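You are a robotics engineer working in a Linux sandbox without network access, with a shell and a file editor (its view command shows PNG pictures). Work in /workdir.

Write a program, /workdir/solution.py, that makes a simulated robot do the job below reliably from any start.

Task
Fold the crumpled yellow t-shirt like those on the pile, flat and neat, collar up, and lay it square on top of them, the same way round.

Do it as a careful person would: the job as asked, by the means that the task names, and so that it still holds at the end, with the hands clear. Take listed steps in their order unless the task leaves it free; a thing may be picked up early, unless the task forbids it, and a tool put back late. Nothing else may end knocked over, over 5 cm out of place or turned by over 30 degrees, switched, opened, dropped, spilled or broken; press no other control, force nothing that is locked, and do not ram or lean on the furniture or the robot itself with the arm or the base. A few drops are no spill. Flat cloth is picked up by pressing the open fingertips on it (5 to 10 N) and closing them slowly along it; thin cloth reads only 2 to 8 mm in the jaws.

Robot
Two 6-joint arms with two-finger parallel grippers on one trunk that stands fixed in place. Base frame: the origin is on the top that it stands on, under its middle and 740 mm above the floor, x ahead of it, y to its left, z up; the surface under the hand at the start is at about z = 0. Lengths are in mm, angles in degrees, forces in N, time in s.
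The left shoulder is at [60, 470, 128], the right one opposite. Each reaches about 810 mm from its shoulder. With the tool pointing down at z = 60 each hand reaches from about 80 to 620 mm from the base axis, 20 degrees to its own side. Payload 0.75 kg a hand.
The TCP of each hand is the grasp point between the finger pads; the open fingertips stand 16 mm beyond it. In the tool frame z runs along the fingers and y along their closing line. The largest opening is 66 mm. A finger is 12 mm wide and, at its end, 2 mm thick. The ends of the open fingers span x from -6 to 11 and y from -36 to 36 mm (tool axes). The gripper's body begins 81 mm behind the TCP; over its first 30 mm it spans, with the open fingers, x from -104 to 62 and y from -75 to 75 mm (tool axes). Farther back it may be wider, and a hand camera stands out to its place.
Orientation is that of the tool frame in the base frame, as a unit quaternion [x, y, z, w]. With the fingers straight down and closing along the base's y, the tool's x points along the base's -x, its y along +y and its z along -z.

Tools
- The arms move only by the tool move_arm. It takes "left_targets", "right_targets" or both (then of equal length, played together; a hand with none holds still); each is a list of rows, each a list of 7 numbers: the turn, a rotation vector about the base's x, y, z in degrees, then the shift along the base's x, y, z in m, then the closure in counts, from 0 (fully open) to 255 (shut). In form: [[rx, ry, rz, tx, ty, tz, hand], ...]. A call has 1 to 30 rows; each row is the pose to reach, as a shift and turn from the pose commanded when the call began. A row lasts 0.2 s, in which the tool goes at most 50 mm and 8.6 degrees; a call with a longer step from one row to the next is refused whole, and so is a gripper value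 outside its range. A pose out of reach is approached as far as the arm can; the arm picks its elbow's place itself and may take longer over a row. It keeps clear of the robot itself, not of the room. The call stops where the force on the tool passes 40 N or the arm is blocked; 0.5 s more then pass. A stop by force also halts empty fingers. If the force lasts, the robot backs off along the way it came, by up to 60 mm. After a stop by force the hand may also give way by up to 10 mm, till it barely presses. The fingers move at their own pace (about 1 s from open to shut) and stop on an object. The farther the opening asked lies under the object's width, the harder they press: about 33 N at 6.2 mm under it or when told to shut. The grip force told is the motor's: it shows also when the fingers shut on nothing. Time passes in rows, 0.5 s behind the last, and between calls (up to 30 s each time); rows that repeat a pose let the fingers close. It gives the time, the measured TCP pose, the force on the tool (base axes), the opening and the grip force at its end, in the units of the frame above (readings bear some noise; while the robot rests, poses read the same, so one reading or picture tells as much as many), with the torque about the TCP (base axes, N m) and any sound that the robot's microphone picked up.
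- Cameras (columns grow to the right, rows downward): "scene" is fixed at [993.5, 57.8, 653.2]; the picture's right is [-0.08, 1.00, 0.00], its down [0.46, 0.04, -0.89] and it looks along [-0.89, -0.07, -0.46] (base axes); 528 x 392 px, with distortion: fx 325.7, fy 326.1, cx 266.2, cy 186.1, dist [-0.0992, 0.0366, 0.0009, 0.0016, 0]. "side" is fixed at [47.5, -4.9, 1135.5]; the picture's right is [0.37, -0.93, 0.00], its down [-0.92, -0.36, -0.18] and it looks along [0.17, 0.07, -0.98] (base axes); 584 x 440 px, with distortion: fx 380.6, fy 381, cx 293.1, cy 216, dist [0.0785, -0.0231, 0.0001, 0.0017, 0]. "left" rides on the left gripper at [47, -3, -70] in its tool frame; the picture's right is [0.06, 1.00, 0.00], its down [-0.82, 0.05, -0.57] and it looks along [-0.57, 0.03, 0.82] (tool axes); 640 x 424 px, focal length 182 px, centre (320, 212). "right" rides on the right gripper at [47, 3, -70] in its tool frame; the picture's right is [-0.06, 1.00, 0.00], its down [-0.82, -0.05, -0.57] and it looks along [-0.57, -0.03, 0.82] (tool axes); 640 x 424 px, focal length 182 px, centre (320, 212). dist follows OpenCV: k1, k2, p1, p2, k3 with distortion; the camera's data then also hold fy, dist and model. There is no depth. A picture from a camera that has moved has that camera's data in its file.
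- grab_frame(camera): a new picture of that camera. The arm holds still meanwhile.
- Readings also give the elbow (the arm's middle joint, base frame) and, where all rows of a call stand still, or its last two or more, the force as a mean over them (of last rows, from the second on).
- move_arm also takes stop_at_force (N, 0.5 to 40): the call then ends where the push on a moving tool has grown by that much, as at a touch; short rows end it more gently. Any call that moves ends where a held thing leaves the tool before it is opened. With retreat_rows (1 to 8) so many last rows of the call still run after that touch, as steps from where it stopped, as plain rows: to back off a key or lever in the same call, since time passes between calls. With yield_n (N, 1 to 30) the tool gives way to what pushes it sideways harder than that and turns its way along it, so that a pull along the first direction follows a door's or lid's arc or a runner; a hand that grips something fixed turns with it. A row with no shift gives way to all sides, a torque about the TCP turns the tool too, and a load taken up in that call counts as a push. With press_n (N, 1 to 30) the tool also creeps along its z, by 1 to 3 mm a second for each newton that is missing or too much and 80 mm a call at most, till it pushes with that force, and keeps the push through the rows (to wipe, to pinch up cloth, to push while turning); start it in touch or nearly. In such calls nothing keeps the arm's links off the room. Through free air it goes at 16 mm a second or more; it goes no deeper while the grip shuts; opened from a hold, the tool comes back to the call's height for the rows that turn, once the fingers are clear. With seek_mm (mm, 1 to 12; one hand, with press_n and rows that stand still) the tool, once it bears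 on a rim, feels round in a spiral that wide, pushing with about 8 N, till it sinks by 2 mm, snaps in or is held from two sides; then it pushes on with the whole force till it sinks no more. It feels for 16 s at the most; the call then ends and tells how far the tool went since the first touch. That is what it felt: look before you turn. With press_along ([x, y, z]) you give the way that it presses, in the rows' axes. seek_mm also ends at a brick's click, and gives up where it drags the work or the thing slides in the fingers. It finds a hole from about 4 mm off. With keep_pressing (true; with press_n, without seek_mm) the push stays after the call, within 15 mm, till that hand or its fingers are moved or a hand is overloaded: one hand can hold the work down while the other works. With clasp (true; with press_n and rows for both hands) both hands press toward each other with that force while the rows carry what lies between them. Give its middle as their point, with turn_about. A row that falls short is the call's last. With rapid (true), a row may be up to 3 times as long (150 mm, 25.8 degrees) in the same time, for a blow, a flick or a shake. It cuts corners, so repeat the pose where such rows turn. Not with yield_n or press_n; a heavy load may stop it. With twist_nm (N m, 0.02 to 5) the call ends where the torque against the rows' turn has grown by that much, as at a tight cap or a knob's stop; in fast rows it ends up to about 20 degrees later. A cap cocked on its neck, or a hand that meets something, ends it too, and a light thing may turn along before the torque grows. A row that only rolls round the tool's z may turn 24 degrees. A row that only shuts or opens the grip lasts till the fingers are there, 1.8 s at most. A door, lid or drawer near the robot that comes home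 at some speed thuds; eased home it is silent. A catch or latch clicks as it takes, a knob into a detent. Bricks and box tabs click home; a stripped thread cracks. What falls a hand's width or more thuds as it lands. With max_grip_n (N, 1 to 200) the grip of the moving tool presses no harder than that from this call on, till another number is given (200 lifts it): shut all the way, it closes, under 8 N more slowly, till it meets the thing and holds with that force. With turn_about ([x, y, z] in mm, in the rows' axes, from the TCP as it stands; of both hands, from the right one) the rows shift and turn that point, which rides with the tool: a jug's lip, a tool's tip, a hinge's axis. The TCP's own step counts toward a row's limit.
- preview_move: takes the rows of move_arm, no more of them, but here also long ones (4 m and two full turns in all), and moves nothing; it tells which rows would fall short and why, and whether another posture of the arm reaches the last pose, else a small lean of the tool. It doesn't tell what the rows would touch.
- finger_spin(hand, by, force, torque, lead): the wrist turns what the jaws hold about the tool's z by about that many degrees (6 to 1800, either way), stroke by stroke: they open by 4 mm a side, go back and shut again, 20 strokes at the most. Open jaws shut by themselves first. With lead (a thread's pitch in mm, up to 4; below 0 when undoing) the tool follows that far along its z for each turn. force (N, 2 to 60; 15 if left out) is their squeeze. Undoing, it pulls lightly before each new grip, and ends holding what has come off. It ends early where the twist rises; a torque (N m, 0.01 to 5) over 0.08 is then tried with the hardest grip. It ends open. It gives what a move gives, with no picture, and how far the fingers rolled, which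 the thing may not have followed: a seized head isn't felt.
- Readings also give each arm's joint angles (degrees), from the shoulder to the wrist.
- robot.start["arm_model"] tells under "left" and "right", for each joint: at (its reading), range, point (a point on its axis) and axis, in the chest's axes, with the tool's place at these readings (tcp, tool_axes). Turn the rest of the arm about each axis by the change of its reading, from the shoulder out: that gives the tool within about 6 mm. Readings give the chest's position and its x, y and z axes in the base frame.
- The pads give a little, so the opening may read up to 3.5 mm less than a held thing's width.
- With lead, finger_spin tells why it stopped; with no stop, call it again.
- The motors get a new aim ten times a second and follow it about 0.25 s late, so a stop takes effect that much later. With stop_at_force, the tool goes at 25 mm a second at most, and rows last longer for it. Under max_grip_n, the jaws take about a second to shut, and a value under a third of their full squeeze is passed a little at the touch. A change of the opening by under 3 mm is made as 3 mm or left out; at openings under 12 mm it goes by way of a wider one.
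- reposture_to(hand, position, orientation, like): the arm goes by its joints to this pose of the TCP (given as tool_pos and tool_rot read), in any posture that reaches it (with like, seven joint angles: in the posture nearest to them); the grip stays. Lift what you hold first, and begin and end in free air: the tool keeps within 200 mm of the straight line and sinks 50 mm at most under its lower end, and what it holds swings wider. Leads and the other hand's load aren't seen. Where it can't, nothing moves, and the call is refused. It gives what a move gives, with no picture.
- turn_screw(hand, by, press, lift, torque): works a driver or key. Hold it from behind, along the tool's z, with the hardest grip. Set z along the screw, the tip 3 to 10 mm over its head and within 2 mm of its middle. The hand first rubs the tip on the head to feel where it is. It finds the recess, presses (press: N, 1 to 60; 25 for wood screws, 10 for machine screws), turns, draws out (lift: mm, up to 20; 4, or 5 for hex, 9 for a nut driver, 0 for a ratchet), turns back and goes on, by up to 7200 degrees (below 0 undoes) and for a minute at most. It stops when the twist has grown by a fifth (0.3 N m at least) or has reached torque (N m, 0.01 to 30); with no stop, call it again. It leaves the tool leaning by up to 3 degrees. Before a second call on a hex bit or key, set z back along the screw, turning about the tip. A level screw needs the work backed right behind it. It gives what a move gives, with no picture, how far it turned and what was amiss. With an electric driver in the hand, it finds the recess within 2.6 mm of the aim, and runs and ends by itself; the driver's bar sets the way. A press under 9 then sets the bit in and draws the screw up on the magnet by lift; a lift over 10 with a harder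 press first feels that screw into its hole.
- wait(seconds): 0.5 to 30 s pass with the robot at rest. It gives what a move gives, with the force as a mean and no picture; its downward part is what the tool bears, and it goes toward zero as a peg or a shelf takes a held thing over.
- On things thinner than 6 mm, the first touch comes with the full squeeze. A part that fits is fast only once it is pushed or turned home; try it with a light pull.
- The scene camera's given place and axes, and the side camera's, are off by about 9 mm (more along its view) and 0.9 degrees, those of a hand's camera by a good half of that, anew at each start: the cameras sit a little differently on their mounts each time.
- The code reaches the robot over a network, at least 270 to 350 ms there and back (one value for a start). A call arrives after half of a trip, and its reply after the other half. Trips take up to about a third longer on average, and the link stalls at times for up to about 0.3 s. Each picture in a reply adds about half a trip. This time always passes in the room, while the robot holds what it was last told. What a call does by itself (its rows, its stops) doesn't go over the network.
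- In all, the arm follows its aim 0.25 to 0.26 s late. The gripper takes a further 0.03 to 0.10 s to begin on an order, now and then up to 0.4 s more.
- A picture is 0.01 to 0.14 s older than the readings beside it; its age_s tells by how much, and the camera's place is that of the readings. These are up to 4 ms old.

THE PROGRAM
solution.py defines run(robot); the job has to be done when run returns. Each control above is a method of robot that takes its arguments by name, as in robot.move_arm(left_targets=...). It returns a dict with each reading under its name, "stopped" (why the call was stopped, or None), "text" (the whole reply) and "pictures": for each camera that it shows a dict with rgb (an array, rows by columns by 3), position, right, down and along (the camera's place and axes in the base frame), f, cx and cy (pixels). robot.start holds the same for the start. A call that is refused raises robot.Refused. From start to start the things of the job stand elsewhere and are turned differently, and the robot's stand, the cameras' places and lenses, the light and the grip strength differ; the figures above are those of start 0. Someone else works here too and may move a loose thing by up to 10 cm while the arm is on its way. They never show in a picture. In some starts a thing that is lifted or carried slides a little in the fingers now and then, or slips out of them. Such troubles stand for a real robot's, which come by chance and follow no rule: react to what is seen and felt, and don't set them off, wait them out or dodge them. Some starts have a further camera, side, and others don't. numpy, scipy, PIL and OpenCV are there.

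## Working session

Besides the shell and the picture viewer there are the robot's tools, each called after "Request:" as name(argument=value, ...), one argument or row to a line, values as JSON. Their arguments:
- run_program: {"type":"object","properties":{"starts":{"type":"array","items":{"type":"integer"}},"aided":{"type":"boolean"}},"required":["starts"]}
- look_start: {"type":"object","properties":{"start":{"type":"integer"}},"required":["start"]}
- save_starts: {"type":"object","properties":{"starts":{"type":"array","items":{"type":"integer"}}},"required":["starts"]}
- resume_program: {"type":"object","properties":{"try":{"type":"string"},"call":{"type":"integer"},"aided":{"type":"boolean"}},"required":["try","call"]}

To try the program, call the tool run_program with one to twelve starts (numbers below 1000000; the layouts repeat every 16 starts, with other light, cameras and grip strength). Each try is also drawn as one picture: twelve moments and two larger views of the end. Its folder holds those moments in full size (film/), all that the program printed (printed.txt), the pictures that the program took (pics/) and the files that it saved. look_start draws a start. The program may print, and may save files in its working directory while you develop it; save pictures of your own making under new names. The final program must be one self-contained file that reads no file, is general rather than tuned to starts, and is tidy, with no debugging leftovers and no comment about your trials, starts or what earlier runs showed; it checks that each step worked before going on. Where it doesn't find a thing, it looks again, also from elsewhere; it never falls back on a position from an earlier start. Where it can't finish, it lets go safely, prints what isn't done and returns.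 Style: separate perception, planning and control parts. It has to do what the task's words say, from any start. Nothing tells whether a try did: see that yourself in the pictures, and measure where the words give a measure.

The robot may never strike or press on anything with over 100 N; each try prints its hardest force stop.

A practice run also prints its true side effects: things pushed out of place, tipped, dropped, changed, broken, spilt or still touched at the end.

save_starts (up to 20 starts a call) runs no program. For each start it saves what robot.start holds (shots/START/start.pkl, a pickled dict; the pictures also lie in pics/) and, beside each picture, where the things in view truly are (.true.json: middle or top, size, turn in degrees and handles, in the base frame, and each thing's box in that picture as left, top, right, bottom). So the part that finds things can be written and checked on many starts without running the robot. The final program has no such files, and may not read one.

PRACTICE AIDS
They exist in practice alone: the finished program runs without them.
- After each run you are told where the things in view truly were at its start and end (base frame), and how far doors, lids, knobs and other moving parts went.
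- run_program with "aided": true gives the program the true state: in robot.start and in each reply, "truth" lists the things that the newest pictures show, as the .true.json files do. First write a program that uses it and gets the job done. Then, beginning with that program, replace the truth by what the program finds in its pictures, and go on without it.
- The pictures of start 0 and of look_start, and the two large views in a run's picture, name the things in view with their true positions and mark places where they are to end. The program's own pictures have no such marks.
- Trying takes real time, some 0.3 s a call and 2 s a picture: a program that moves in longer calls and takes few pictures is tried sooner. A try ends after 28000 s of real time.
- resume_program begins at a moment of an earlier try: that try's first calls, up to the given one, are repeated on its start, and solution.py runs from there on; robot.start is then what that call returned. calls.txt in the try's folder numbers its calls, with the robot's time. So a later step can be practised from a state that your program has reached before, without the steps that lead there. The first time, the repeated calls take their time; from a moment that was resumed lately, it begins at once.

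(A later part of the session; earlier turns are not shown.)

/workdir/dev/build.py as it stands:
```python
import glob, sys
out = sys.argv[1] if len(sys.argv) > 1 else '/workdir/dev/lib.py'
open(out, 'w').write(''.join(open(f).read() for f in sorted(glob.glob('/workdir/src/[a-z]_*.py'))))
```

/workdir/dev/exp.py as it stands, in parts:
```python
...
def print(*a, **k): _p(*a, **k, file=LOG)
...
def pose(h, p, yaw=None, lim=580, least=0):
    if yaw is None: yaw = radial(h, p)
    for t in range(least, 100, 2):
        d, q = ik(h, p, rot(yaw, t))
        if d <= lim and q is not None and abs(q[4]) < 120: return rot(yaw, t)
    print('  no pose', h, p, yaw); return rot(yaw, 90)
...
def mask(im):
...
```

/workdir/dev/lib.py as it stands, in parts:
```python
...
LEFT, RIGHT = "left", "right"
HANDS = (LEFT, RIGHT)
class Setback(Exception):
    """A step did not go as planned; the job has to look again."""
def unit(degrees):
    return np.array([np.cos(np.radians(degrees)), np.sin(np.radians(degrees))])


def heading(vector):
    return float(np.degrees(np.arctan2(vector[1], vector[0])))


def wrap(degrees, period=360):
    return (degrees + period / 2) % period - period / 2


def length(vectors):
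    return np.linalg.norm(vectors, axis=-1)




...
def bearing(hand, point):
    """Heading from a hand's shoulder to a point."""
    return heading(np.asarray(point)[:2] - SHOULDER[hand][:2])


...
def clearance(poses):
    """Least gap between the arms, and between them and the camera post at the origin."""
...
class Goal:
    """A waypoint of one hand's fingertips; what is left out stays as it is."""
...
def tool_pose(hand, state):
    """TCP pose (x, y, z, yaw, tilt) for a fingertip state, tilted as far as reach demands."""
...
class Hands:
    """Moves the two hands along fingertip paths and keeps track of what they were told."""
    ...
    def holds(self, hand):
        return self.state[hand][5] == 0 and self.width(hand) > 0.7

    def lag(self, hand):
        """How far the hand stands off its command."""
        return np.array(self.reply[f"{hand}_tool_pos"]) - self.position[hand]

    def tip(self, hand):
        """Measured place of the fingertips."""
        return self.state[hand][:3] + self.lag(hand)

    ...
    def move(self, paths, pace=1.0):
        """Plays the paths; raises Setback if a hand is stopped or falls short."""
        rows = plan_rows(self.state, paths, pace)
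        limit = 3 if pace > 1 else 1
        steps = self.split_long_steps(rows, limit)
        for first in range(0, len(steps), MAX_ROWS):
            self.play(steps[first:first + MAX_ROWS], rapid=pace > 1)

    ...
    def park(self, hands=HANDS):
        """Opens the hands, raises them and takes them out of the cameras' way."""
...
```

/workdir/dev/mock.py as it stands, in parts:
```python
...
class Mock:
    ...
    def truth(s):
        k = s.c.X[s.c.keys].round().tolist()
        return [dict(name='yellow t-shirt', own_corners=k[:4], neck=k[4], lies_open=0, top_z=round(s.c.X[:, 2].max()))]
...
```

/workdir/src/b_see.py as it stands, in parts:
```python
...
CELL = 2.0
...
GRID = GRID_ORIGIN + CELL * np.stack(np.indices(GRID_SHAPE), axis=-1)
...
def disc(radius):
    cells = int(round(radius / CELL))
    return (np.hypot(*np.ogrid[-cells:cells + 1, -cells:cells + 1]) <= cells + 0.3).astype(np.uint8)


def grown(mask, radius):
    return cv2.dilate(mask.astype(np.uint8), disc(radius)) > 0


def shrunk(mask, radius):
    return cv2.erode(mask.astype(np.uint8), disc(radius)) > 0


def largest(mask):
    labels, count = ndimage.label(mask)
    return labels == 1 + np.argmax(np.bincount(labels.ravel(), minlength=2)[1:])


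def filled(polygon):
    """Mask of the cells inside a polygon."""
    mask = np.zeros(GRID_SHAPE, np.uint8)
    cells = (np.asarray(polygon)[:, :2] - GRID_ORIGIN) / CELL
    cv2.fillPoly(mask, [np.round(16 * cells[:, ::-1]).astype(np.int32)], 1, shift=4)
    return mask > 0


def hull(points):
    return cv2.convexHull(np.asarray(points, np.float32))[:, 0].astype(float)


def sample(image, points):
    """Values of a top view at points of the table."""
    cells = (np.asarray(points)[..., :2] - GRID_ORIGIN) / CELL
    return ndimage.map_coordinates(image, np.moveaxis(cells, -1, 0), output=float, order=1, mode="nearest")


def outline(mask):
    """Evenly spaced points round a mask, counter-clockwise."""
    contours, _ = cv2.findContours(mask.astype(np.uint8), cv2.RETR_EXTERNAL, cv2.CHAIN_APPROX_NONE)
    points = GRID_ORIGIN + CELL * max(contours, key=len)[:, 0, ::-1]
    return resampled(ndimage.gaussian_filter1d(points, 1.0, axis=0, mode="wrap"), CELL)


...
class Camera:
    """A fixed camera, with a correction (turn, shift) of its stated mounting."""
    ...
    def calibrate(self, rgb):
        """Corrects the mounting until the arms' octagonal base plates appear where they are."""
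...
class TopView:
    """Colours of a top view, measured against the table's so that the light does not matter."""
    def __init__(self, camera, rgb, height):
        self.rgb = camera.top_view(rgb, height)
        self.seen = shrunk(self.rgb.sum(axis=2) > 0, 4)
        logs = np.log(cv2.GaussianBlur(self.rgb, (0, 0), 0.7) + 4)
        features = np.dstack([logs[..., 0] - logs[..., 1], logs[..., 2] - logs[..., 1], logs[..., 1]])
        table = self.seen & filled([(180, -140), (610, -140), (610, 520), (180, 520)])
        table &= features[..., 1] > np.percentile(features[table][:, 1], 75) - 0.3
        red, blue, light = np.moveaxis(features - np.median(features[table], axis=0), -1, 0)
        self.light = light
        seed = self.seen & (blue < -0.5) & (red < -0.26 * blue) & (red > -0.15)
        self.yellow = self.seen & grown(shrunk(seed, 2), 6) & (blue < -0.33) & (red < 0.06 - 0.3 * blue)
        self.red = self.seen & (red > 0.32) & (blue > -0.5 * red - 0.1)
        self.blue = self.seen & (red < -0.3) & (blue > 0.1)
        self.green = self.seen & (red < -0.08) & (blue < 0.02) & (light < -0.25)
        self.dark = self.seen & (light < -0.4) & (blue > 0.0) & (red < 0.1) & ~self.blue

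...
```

View /workdir/view/a.png

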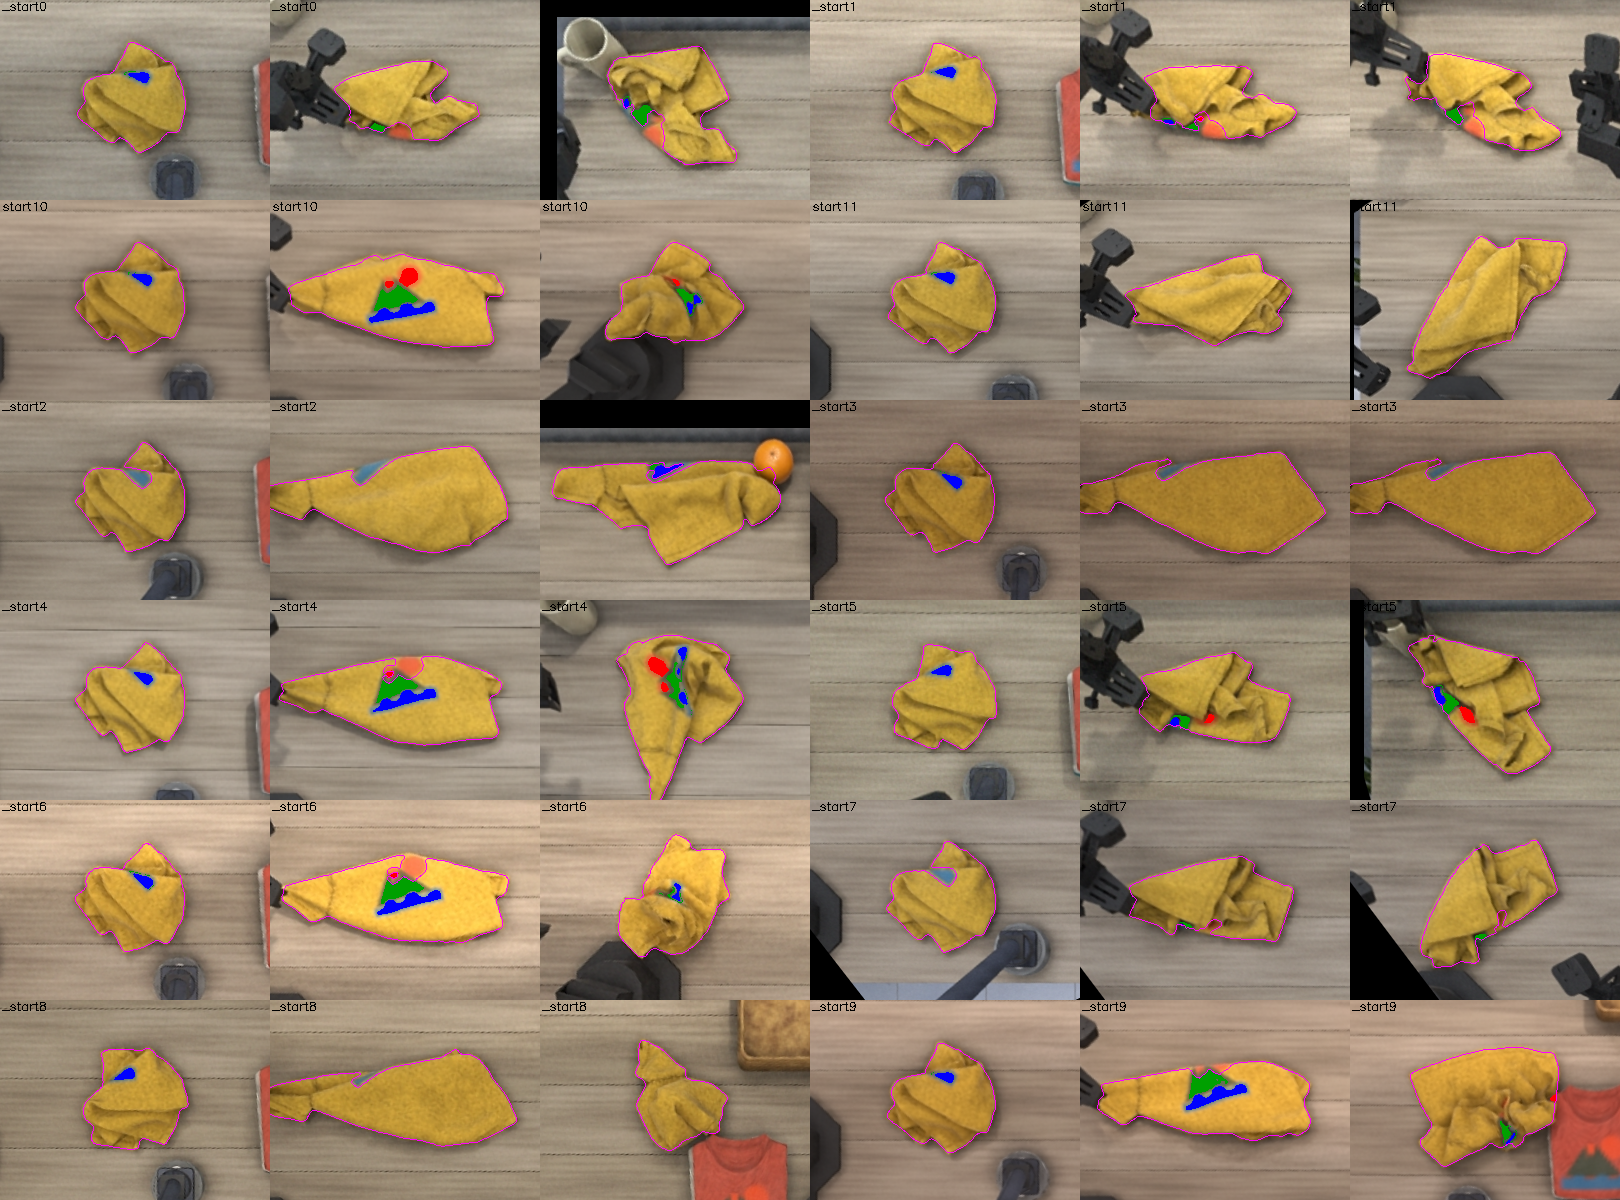

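```bash
cd /workdir; python3 - <<'E'
s=open('src/b_see.py').read()
a=s.index("        self.red = self.seen"); 
s=s[:a]+'''        self.red = self.seen & (red > 0.3) & (red > -0.7 * blue)
        self.blue = self.seen & (red < -0.22) & (blue > 0.05) & (light > -0.5)
        self.green = self.seen & (red < -0.08) & (blue < 0.02) & (light < -0.25)
        self.dark = self.seen & (light < -0.4) & (blue > 0.0) & (red < 0.1) & ~self.blue

    def shirt(self):
        """Mask of the yellow shirt with its print, or None."""
        yellow = self.yellow & largest(grown(self.yellow, 10))
        if yellow.sum() * CELL ** 2 < 3000:
            return None
        printed = grown(shrunk(self.red | self.blue | self.green, 2), 10) & filled(hull(GRID[yellow]))
        return largest(ndimage.binary_fill_holes(shrunk(grown(yellow | printed, 2), 2)))


class Corner:
    """A tip of the cloth's outline: its place, the way into the cloth, and its blunt share of a disc."""

    def __init__(self, place, inward, share=0.25):
        self.place, self.inward, self.share = np.asarray(place, float), inward, share

    def inset(self, depth):
        return self.place + depth * unit(self.inward)


def corner_at(mask, place, radius=32):
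    near = GRID[mask]
    near = near[length(near - place) < radius]
    return Corner(place, heading(near.mean(axis=0) - place), len(near) * CELL ** 2 / (np.pi * radius ** 2))


def find_corners(mask, bluntest=0.41):
    """The outline's tips, sharpest first."""
    kernel = disc(32).astype(np.float32)
    border = outline(mask)
    share = sample(cv2.filter2D(mask.astype(np.float32), -1, kernel / kernel.sum()), border)
    tips = np.nonzero((share == ndimage.minimum_filter1d(share, 31, mode="wrap")) & (share < bluntest))[0]
    return [corner_at(mask, border[index]) for index in tips[np.argsort(share[tips])]]
'''
open('src/b_see.py','w').write(s)
E
cat > dev/wrap.py <<'E'
"""Logging wrapper for development runs."""
import os, time, builtins, numpy as np, cv2
np.set_printoptions(precision=0, suppress=True, linewidth=220)
LOG = open('log.txt', 'w', buffering=1)
START = int(''.join(c for c in os.getcwd().split('start')[-1].split('_')[0] if c.isdigit()))
def log(*a): builtins.print(*a, file=LOG)
class Logged:
    def __init__(s, robot):
        s.robot = robot; s.start = robot.start; s.Refused = robot.Refused; s.n = 0; s.t = 0; s.truth = None; s.things = []; s.note(robot.start)
    def note(s, r):
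        s.t = r.get('t', s.t)
        for t in r.get('truth', []):
            if 'yellow' in t['name']: s.truth = t
        s.things = r.get('truth', s.things)
    def move_arm(s, **kw):
        t = time.time(); r = s.robot.move_arm(**kw); s.n += 1; s.note(r)
        log('  #%d t=%.1f real=%.0f' % (s.n, s.t, time.time()-t), *[f"| {h[0]} {np.array(r[h+'_tool_pos'])} F{np.array(r[h+'_wrist_force'])} w{r[h+'_gripper_width']}" for h in ('left', 'right') if h+'_targets' in kw], r['stopped'] or '')
        return r
    def grab_frame(s, camera):
        r = s.robot.grab_frame(camera=camera); s.n += 1; s.note(r)
        if s.truth and camera == 'side': log('  #%d pic' % s.n, np.array(s.truth['own_corners']).round().astype(int).tolist(), s.truth['neck'], s.truth['lies_open'], s.truth['top_z'])
        return r
    def __getattr__(s, k):
        def f(**kw):
            r = getattr(s.robot, k)(**kw); s.n += 1; s.note(r); return r
        return f
def px(p): return np.round((np.array((380, 650))-1-(np.asarray(p, float)[..., :2]-(-100., -620.))/2)[..., ::-1]).astype(np.int32)
def draw(robot, rgb, name, lines=(), dots=()):
    im = np.ascontiguousarray(rgb[::-1, ::-1].astype(np.uint8))
    for l, c in zip(lines, [(255, 0, 255), (0, 255, 255), (0, 255, 0), (255, 255, 255)]*3): cv2.polylines(im, [px(l)], True, c, 1)
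    for d in dots: cv2.circle(im, tuple(map(int, px(d))), 4, (0, 255, 0), 1)
    t = robot.truth
    if t:
        for k, q in zip(['H1', 'H2', 'S1', 'S2', 'N'], t['own_corners']+[t['neck']]):
            u = tuple(map(int, px(q))); cv2.circle(im, u, 2, (255, 0, 0), -1); cv2.putText(im, k, u, 0, .4, (0, 0, 255), 1)
    cv2.imwrite(f'v{robot.n:03d}_{name}.png', im[..., ::-1])
E
cat > dev/exp1.py <<'E'
import sys; sys.path.insert(0, '/workdir/dev')
from lib import *
from wrap import *
SIDE = {LEFT: 1, RIGHT: -1}
HEM = 290
V = START % 12
WIDTH = [45, 34, 56][V % 3]; ROWS = [1, 2][V // 3 % 2]; SHAKE = V % 2; TUCK = V // 2 % 2; SHOULDERS = V // 4 % 3 == 1

def grip_options(hand, point, axis, strict=1.0):
    out = []
    ahead = bearing(hand, point)
    for yaw in ahead + np.arange(-100, 101, 5):
        try: pose = tool_pose(hand, np.r_[point, 0, yaw, 0, 0])
        except Setback: continue
        if pose[4] <= 42 and clearance({hand: pose}) > 10:
            out.append((strict * abs(wrap(yaw - axis, 180)) + 0.8 * pose[4] + 0.25 * abs(yaw - ahead), yaw, pose))
    return sorted(out, key=lambda o: o[0])

class Job:
    def __init__(s, robot):
        s.robot = robot; s.hands = Hands(robot); s.camera = None
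    def look(s, name, z=4.0):
        p = s.robot.grab_frame(camera='side')['pictures']['side']
        if s.camera is None: s.camera = Camera(p); s.camera.calibrate(p['rgb'])
        s.view = TopView(s.camera, p['rgb'], z); s.mask = s.view.shirt(); s.corners = find_corners(s.mask); s.P = GRID[s.mask]
        draw(s.robot, s.view.rgb, name, [], [c.place for c in s.corners]); log('LOOK', name, 'area', s.mask.sum()*4//100)
    def pinch(s, spec, width=None, strict=1.0, floor=0, rise=35, above=90):
        width = width or WIDTH; opts = {h: grip_options(h, p, a, strict) for h, (p, a) in spec.items()}
        if not all(opts.values()): raise Setback('no grip')
        if len(spec) == 2:
            pairs = sorted(((a[0]+b[0], i, j) for i, a in enumerate(opts[LEFT]) for j, b in enumerate(opts[RIGHT])))
            for _, i, j in pairs:
                if clearance({LEFT: opts[LEFT][i][2], RIGHT: opts[RIGHT][j][2]}) > 8: break
            else: raise Setback('hands collide')
            yaws = {LEFT: opts[LEFT][i][1], RIGHT: opts[RIGHT][j][1]}
        else: yaws = {h: o[0][1] for h, o in opts.items()}
        paths = {}
        for h, (p, a) in spec.items():
            st = s.hands.state[h]
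            paths[h] = [Goal((*st[:2], max(st[2], above))), Goal((*p, above), yaws[h], 0, width), Goal((*p, floor+30))]
        s.hands.move(paths, pace=2)
        s.hands.move({h: [Goal((*p, floor-1.5), rows=2), Goal(), Goal(opening=0, rows=ROWS), Goal((*p, floor+rise))] for h, (p, a) in spec.items()})
        for h, (p, a) in spec.items(): log('PINCH', h, p, 'dev', round(wrap(yaws[h]-a, 180)), 'width', width, 'rows', ROWS, 'held', s.hands.width(h))
        if not all(s.hands.holds(h) for h in spec): raise Setback('empty')
    def release(s, hands=HANDS, width=40):
        s.hands.move({h: [Goal(opening=width), Goal(s.hands.state[h][:3]+(0, 0, 60))] for h in hands})
    def hang_and_lay(s, corner):
        s.pinch({LEFT: (corner.inset(12), corner.inward)})
        p = s.hands.state[LEFT][:2]; top = np.array([360, 10, 570]); yaw = bearing(LEFT, top)
        path = [Goal((*(0.6*p+0.4*top[:2]), 280), bearing(LEFT, p)), Goal(top, yaw)]
        s.hands.move({LEFT: path}, pace=1.6)
        if SHAKE: s.hands.move({LEFT: [Goal(top+d) for d in [(0, 0, -70), (0, 0, 10), (60, 30, 0), (-40, -20, 0), (60, 30, 0), (-40, -20, 0), (0, 0, 0)]]}, pace=3)
        s.robot.grab_frame(camera='scene')
        s.hands.move({LEFT: [Goal((360, 10, 540)), Goal((345, 250, 250), -45), Goal((335, 430, 60), -45), Goal((330, 480, 25))]}, pace=1.2)
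        if not s.hands.holds(LEFT): raise Setback('lost')
    def drape(s, sep, yc, x0, x1, drop, extra=6):
        H = s.hands; top = drop+60
        at = lambda h, x, z, d=sep+extra: (x, yc+SIDE[h]*d/2, z)
        mid = (H.state[LEFT][:2]+H.state[RIGHT][:2])/2; xm = (mid[0]+x0)/2
        yaw = {h: 0.8*bearing(h, at(h, 350, 0)) for h in HANDS}
        H.move({h: [Goal(at(h, xm, 0.65*top, sep-10), yaw[h]), Goal(at(h, x0, top))] for h in HANDS}, pace=1.4)
        log('  stretch', sep+extra, 'lag', H.lag(LEFT), H.lag(RIGHT))
        if not all(H.holds(h) for h in HANDS): raise Setback('lost')
        if SHAKE: H.move({h: [Goal(at(h, x0+dx, top+dz, sep-10)) for dx, dz in [(-70, 0), (0, 0), (-70, 0), (0, 0)]] + [Goal(at(h, x0, top), rows=2)] for h in HANDS}, pace=3)
        s.robot.grab_frame(camera='scene')
        f = lambda t: x0+t*(x1-x0)
        H.move({h: [Goal(at(h, x0, drop+25)), Goal(at(h, f(0.88), 40)), Goal(at(h, x1, 14))] for h in HANDS})
        if not all(H.holds(h) for h in HANDS): raise Setback('lost')
    def sep(s): return length(s.hands.state[LEFT][:2]-s.hands.state[RIGHT][:2])
    def find_hem(s):
        best = None; m = s.mask.astype(np.float32)
        for a in s.corners:
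            for b in s.corners:
                d = length(a.place-b.place)
                if not 0.78*HEM < d < 1.15*HEM: continue
                eu = (a.place-b.place)/d; ev = np.array([eu[1], -eu[0]]); o = (a.place+b.place)/2
                g = lambda us, vs: o+np.array([u*eu+v*ev for u in us for v in vs])
                inside = sample(m, g(np.linspace(-d/2+25, d/2-25, 12), np.linspace(25, 170, 8))).mean()
                out = sample(m, np.r_[g(np.linspace(-d/2, d/2, 16), [-32]), g([-d/2-25, d/2+25], np.linspace(0, 130, 8))]).mean()
                sc = inside-out
                if best is None or sc > best[0]: best = (sc, a, b)
        if best: log('  hem', round(best[0], 2), best[1].place, best[2].place, length(best[1].place-best[2].place).round())
        return best[1:] if best and best[0] > 0.88 else None
    def unfold(s):
        H = s.hands; state = 'heap'; s.look('heap'); swaps = 0; used = None
        for step in range(9):
            if s.robot.t > 115: return False
            try:
                hem = s.find_hem() if state != 'line' and s.mask.sum()*4 > 70000 else None
                if hem:
                    a, b = sorted(hem, key=lambda c: -c.place[1]); log('ACT hem')
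                    held = [h for h in HANDS if H.state[h][5] == 0]
                    if held: s.release(held)
                    s.pinch({LEFT: (a.inset(16), a.inward), RIGHT: (b.inset(16), b.inward)}, strict=0.5)
                    s.drape(s.sep(), 45, 570, 135, 410, extra=-10); s.release(); H.park(); s.look('hem'); s.robot.grab_frame(camera='scene')
                    return True
                if state == 'line':
                    hold = H.tip(LEFT)[:2]; far = max(s.corners, key=lambda c: length(c.place-hold)); L = length(far.place-hold); log('  line length', L.round())
                    if L > 425:
                        log('ACT both'); s.pinch({RIGHT: (far.inset(14), far.inward)})
                        s.drape(s.sep(), 110, 550, 210, 320); state = 'draped'; swaps = 0; s.look('draped')
                    else:
                        log('ACT rehang'); s.release([LEFT]); s.hang_and_lay(far); s.look('line')
                elif state == 'draped' and swaps < 2:
                    A, B = H.tip(LEFT)[:2], H.tip(RIGHT)[:2]
                    cands = [(length(c.place-(B if h == LEFT else A)), h, c) for c in s.corners for h in HANDS if c.place[0] > A[0]+130]
                    if not cands: raise Setback('no apex')
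                    d, h, c = max(cands, key=lambda t: t[0]); log('ACT apex', h, d.round(), c.place)
                    s.release([h]); s.pinch({h: (c.inset(14), c.inward)})
                    s.drape(s.sep(), 110, 550, 210, 320); swaps += 1; s.look('apex')
                else:
                    if state == 'draped': s.release(); H.park([RIGHT]); 
                    ok = [c for c in s.corners if grip_options(LEFT, c.inset(12), c.inward)]
                    c = ok[(V // 6) if state == 'heap' and step == 0 and len(ok) > 1 else 0]; log('ACT hang', c.place, round(c.share, 2))
                    s.hang_and_lay(c); state = 'line'; s.look('line')
            except Setback as e:
                log('SETBACK', e)
                for h in HANDS:
                    st = H.state[h]
                    if st[2] > 150 and H.holds(h): H.move({h: [Goal((350, 150 if h == LEFT else -50, st[2])), Goal((350, 300 if h == LEFT else -50, 120), bearing(h, (350, 100)))]}, pace=1.5)
                s.release(); H.park(); state = 'heap'; s.look('setback')
        return False
    def frame(s):
        t = s.robot.truth['own_corners']; a, b = sorted([np.array(t[0][:2]), np.array(t[1][:2])], key=lambda p: -p[1])
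        s.W = length(a-b)/2; s.eu = (a-b)/2/s.W; s.ev = np.array([s.eu[1], -s.eu[0]]); s.o = (a+b)/2
        s.uv = np.c_[(s.P-s.o)@s.eu, (s.P-s.o)@s.ev]; s.L = s.uv[abs(s.uv[:, 0]) < 90, 1].max(); s.ax = heading(s.ev)
        log('FRAME', s.o, 'W', round(2*s.W), 'L', round(s.L), 'axis', round(s.ax), 'u', s.uv[:, 0].min().round(), s.uv[:, 0].max().round())
    def at(s, u, v): return s.o+u*s.eu+v*s.ev
    def top_v(s, u): return s.uv[abs(s.uv[:, 0]-u) < 4, 1].max()
    def arc(s, spec, land=8, n=6):
        paths = {}
        for h, (p, q) in spec.items():
            r = length(q-p)/2
            paths[h] = [Goal((*(p+(q-p)*(1-np.cos(a))/2), land+0.7*r*np.sin(a)**1.2)) for a in np.linspace(0, np.pi-1e-6, n+1)[1:]]
        s.hands.move(paths); s.release(list(spec))
    def fold(s):
        H = s.hands; s.frame()
        if SHOULDERS:
            log('ACT shoulders'); s.pinch({h: (s.at(SIDE[h]*115, s.top_v(SIDE[h]*115)-14), s.ax-SIDE[h]*40) for h in HANDS})
            s.drape(s.sep(), 45, 130, 520, 380, extra=-5); s.release(); H.park(); s.look('shoulders'); s.frame()
        F = 88
        for side in (1, -1):
            far, near = (LEFT, RIGHT) if side > 0 else (RIGHT, LEFT)
            if TUCK:
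                log('ACT tuck', side); pts = {near: s.at(side*F, 16), far: s.at(side*F, s.top_v(side*F)-16)}
                s.pinch({h: (p, s.ax) for h, p in pts.items()}, width=40, strict=2, rise=15)
                H.move({h: [Goal((*(p-side*s.eu*du), z)) for du, z in [(30, 85), (95, 150), (170, 175), (170, 175), (150, 150), (25, 30), (-4, 8)]] for h, p in pts.items()})
                s.release()
            else:
                log('ACT side', side); k = np.argmax(side*s.uv[:, 0]); tipu, tipv = abs(s.uv[k, 0]), s.uv[k, 1]
                uv = {near: (s.W-10, 16), far: (tipu-20, tipv-12)}
                s.pinch({h: (s.at(side*u, v), s.ax) for h, (u, v) in uv.items()}, width=40, strict=2, rise=10)
                s.arc({h: (s.at(side*u, v), s.at(side*(2*F-u), v)) for h, (u, v) in uv.items()})
            H.park(); s.look('side')
        s.robot.grab_frame(camera='scene')
        uv = np.c_[(s.P-s.o)@s.eu, (s.P-s.o)@s.ev]; lo, hi = np.percentile(uv[:, 0], [2, 98]); uc = (lo+hi)/2; v0, v1 = np.percentile(uv[:, 1], [0.5, 99.5]); log('STRIP', lo, hi, v0, v1)
        if TUCK:
            vm = (v0+v1)/2; pts = {h: s.at(uc+SIDE[h]*78, vm) for h in HANDS}
            s.pinch({h: (p, s.ax+90) for h, p in pts.items()}, width=40, strict=2, floor=2)
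            H.move({h: [Goal((*(p+s.ev*dv), z)) for dv, z in [(0, 150), (100, 240), (180, 240), (170, 215), (0, 40), (-30, 14)]] for h, p in pts.items()}); s.release()
        else:
            s.pinch({h: (s.at(uc+SIDE[h]*72, v0+14), s.ax+90) for h in HANDS}, width=40, strict=1, floor=2, rise=10)
            s.arc({h: (s.at(uc+SIDE[h]*72, v0+14), s.at(uc+SIDE[h]*72, v1-20)) for h in HANDS}, land=22, n=8)
        H.park(); s.look('half', 12); s.robot.grab_frame(camera='scene')
        uv = np.c_[(s.P-s.o)@s.eu, (s.P-s.o)@s.ev]; v0 = np.percentile(uv[:, 1], 1); log('PACKET', np.percentile(uv, [1, 99], axis=0))
        p = s.at(uc, v0+14); s.pinch({RIGHT: (p, s.ax+90)}, width=66, strict=3, floor=3)
        yaw = H.state[RIGHT][3]
        H.move({RIGHT: [Goal((*(p+s.ev*60), 130)), Goal((*(p+s.ev*120), 250)), Goal((280, -150, 320), 90), Goal((255, -251, 310))]}); s.robot.grab_frame(camera='scene')
        H.move({RIGHT: [Goal((255, -251, 280)), Goal((70, -251, 105)), Goal((38, -251, 74))]}); s.release([RIGHT], 55)
        H.move({RIGHT: [Goal((100, -251, 220)), Goal((250, -400, 220), 20)]}, pace=1.5); H.park(); s.look('pile', 75); s.robot.grab_frame(camera='scene')
def run(robot):
    job = Job(Logged(robot)); log('VARIANT', WIDTH, ROWS, 'shake', SHAKE, 'tuck', TUCK, 'shoulders', SHOULDERS)
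    try:
        job.hands.park()
        if job.unfold(): job.fold()
    except Setback as e: log('END', e); job.look('end')
E
python3 dev/build.py; time python3 dev/mock.py 0 dev/exp1.py; cat mock/m_start0/log.txt
```

```text
mock 0 sim 129 real 78
VARIANT 45 1 shake 0 tuck 0 shoulders False
  #1 t=1.3 real=0 | l [303. 539. 237.] F[0 0 0] w66.0 | r [ 303. -539.  236.] F[0 0 0] w66.0 
  #2 pic [[199, 57, 7], [234, 7, 37], [142, 70, 2], [160, 68, 2]] [233.0, -9.0, 2.0] 0 67
LOOK heap area 237
ACT hang [124. 160.] 0.3
  #3 t=3.9 real=0 | l [137. 153.  47.] F[0 0 0] w45.0 
  #4 t=6.1 real=1 | l [136. 152.  50.] F[0 0 0] w4.5 
PINCH left [134. 154.] dev 0 width 45 rows 1 held 4.5
  #5 t=9.2 real=2 | l [351.  23. 582.] F[0 0 0] w4.5 
  #7 t=14.0 real=3 | l [332. 478.  41.] F[0 0 0] w4.5 
  #8 pic [[274, 329, 2], [393, 243, 2], [321, 523, 13], [317, 206, 2]] [330.0, 299.0, 4.0] 0 69
LOOK line area 388
  line length 283.0
ACT rehang
  #9 t=16.1 real=1 | l [332. 478. 100.] F[0 0 0] w40.0 
  #10 t=18.0 real=0 | l [418. 221.  47.] F[0 0 0] w45.0 
  #11 t=20.2 real=1 | l [418. 221.  50.] F[0 0 0] w7.0 
PINCH left [417. 223.] dev -1 width 45 rows 1 held 7.0
  #12 t=23.2 real=2 | l [352.  23. 582.] F[0 0 0] w7.0 
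  #14 t=28.1 real=4 | l [332. 478.  41.] F[0 0 0] w7.0 
  #15 pic [[355, 420, 2], [311, 470, 19], [340, 275, 7], [245, 445, 18]] [248.0, 468.0, 11.0] 0 77
LOOK line area 326
  line length 191.0
ACT rehang
  #16 t=30.2 real=1 | l [332. 478. 100.] F[0 0 0] w40.0 
  #17 t=31.8 real=0 | l [334. 298.  47.] F[0 0 0] w45.0 
  #18 t=34.0 real=2 | l [334. 298.  50.] F[0 0 0] w5.5 
PINCH left [334. 300.] dev -1 width 45 rows 1 held 5.5
  #19 t=37.1 real=3 | l [352.  24. 582.] F[0 0 0] w5.5 
  #21 t=41.9 real=3 | l [332. 478.  41.] F[0 0 0] w5.5 
  #22 pic [[282, 299, 5], [429, 185, 2], [354, 465, 34], [270, 188, 2]] [257.0, 388.0, 2.0] 0 60
LOOK line area 593
  line length 310.0
ACT rehang
  #23 t=44.0 real=1 | l [332. 478. 100.] F[0 0 0] w40.0 
  #24 t=46.3 real=0 | l [414. 190.  47.] F[0 0 0] w45.0 
  #25 t=48.5 real=1 | l [414. 189.  50.] F[0 0 0] w4.0 
PINCH left [415. 192.] dev -1 width 45 rows 1 held 4.0
  #26 t=51.7 real=2 | l [352.  23. 582.] F[0 0 0] w4.0 
  #28 t=56.6 real=3 | l [332. 478.  41.] F[0 0 0] w4.0 
  #29 pic [[428, 286, 2], [332, 481, 30], [291, 130, 4], [394, 166, 2]] [310.0, 234.0, 2.0] 0 44
LOOK line area 519
  line length 382.0
ACT rehang
  #30 t=58.7 real=1 | l [332. 478. 100.] F[0 0 0] w40.0 
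  #31 t=60.8 real=0 | l [286. 110.  47.] F[0 0 0] w45.0 
  #32 t=63.0 real=1 | l [286. 110.  50.] F[0 0 0] w6.0 
PINCH left [286. 112.] dev 0 width 45 rows 1 held 6.0
  #33 t=65.8 real=2 | l [351.  23. 582.] F[0 0 0] w6.0 
  #35 t=70.7 real=3 | l [332. 478.  41.] F[0 0 0] w6.0 
  #36 pic [[397, 277, 26], [357, 197, 2], [367, 492, 5], [331, 128, 2]] [375.0, 371.0, 10.0] 0 62
LOOK line area 430
  line length 341.0
ACT rehang
  #37 t=72.8 real=1 | l [332. 478. 100.] F[0 0 0] w40.0 
  #38 t=74.8 real=0 | l [323. 148.  47.] F[0 0 0] w45.0 
  #39 t=77.1 real=1 | l [323. 148.  50.] F[0 0 0] w4.0 
PINCH left [323. 150.] dev 3 width 45 rows 1 held 4.0
  #40 t=80.1 real=2 | l [351.  23. 582.] F[0 0 0] w4.0 
  #42 t=84.9 real=3 | l [332. 478.  41.] F[0 0 0] w4.0 
  #43 pic [[356, 59, 4], [309, 273, 2], [350, 166, 2], [343, 455, 26]] [411.0, 294.0, 34.0] 0 43
LOOK line area 575
  line length 412.0
ACT rehang
  #44 t=87.1 real=1 | l [332. 478. 100.] F[0 0 0] w40.0 
  #45 t=89.3 real=0 | l [362.  78.  47.] F[0 0 0] w45.0 
  #46 t=91.6 real=1 | l [362.  78.  50.] F[0 0 0] w4.5 
PINCH left [361.  80.] dev 0 width 45 rows 1 held 4.5
  #47 t=94.4 real=2 | l [352.  23. 582.] F[0 0 0] w4.5 
  #49 t=99.2 real=4 | l [332. 478.  41.] F[0 0 0] w4.5 
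  #50 pic [[337, 460, 37], [336, 301, 4], [285, 304, 23], [257, 153, 2]] [407.0, 168.0, 2.0] 0 61
LOOK line area 459
  line length 324.0
ACT rehang
  #51 t=101.4 real=1 | l [332. 478. 100.] F[0 0 0] w40.0 
  #52 t=103.6 real=0 | l [256. 174.  47.] F[0 0 0] w45.0 
  #53 t=105.9 real=1 | l [256. 173.  50.] F[0 0 0] w4.0 
PINCH left [257. 176.] dev -1 width 45 rows 1 held 4.0
  #54 t=109.1 real=2 | l [351.  23. 582.] F[0 0 0] w4.0 
  #56 t=113.9 real=3 | l [332. 478.  41.] F[0 0 0] w4.0 
  #57 pic [[286, 184, 6], [427, 216, 2], [357, 158, 2], [349, 465, 30]] [429.0, 305.0, 2.0] 0 52
LOOK line area 477
  line length 311.0
ACT rehang
  #58 t=116.1 real=1 | l [332. 478. 100.] F[0 0 0] w40.0 
  #59 t=118.1 real=0 | l [345. 177.  47.] F[0 0 0] w45.0 
  #60 t=120.3 real=1 | l [345. 177.  50.] F[0 0 0] w8.0 
PINCH left [343. 179.] dev -1 width 45 rows 1 held 8.0
  #61 t=123.4 real=2 | l [352.  23. 582.] F[0 0 0] w8.0 
  #63 t=128.2 real=3 | l [332. 478.  41.] F[0 0 0] w8.0 
  #64 pic [[393, 363, 10], [265, 184, 2], [353, 469, 27], [412, 219, 2]] [361.0, 462.0, 2.0] 0 83
LOOK line area 465
real	1m18.396s
user	1m18.106s
sys	0m0.436s
```

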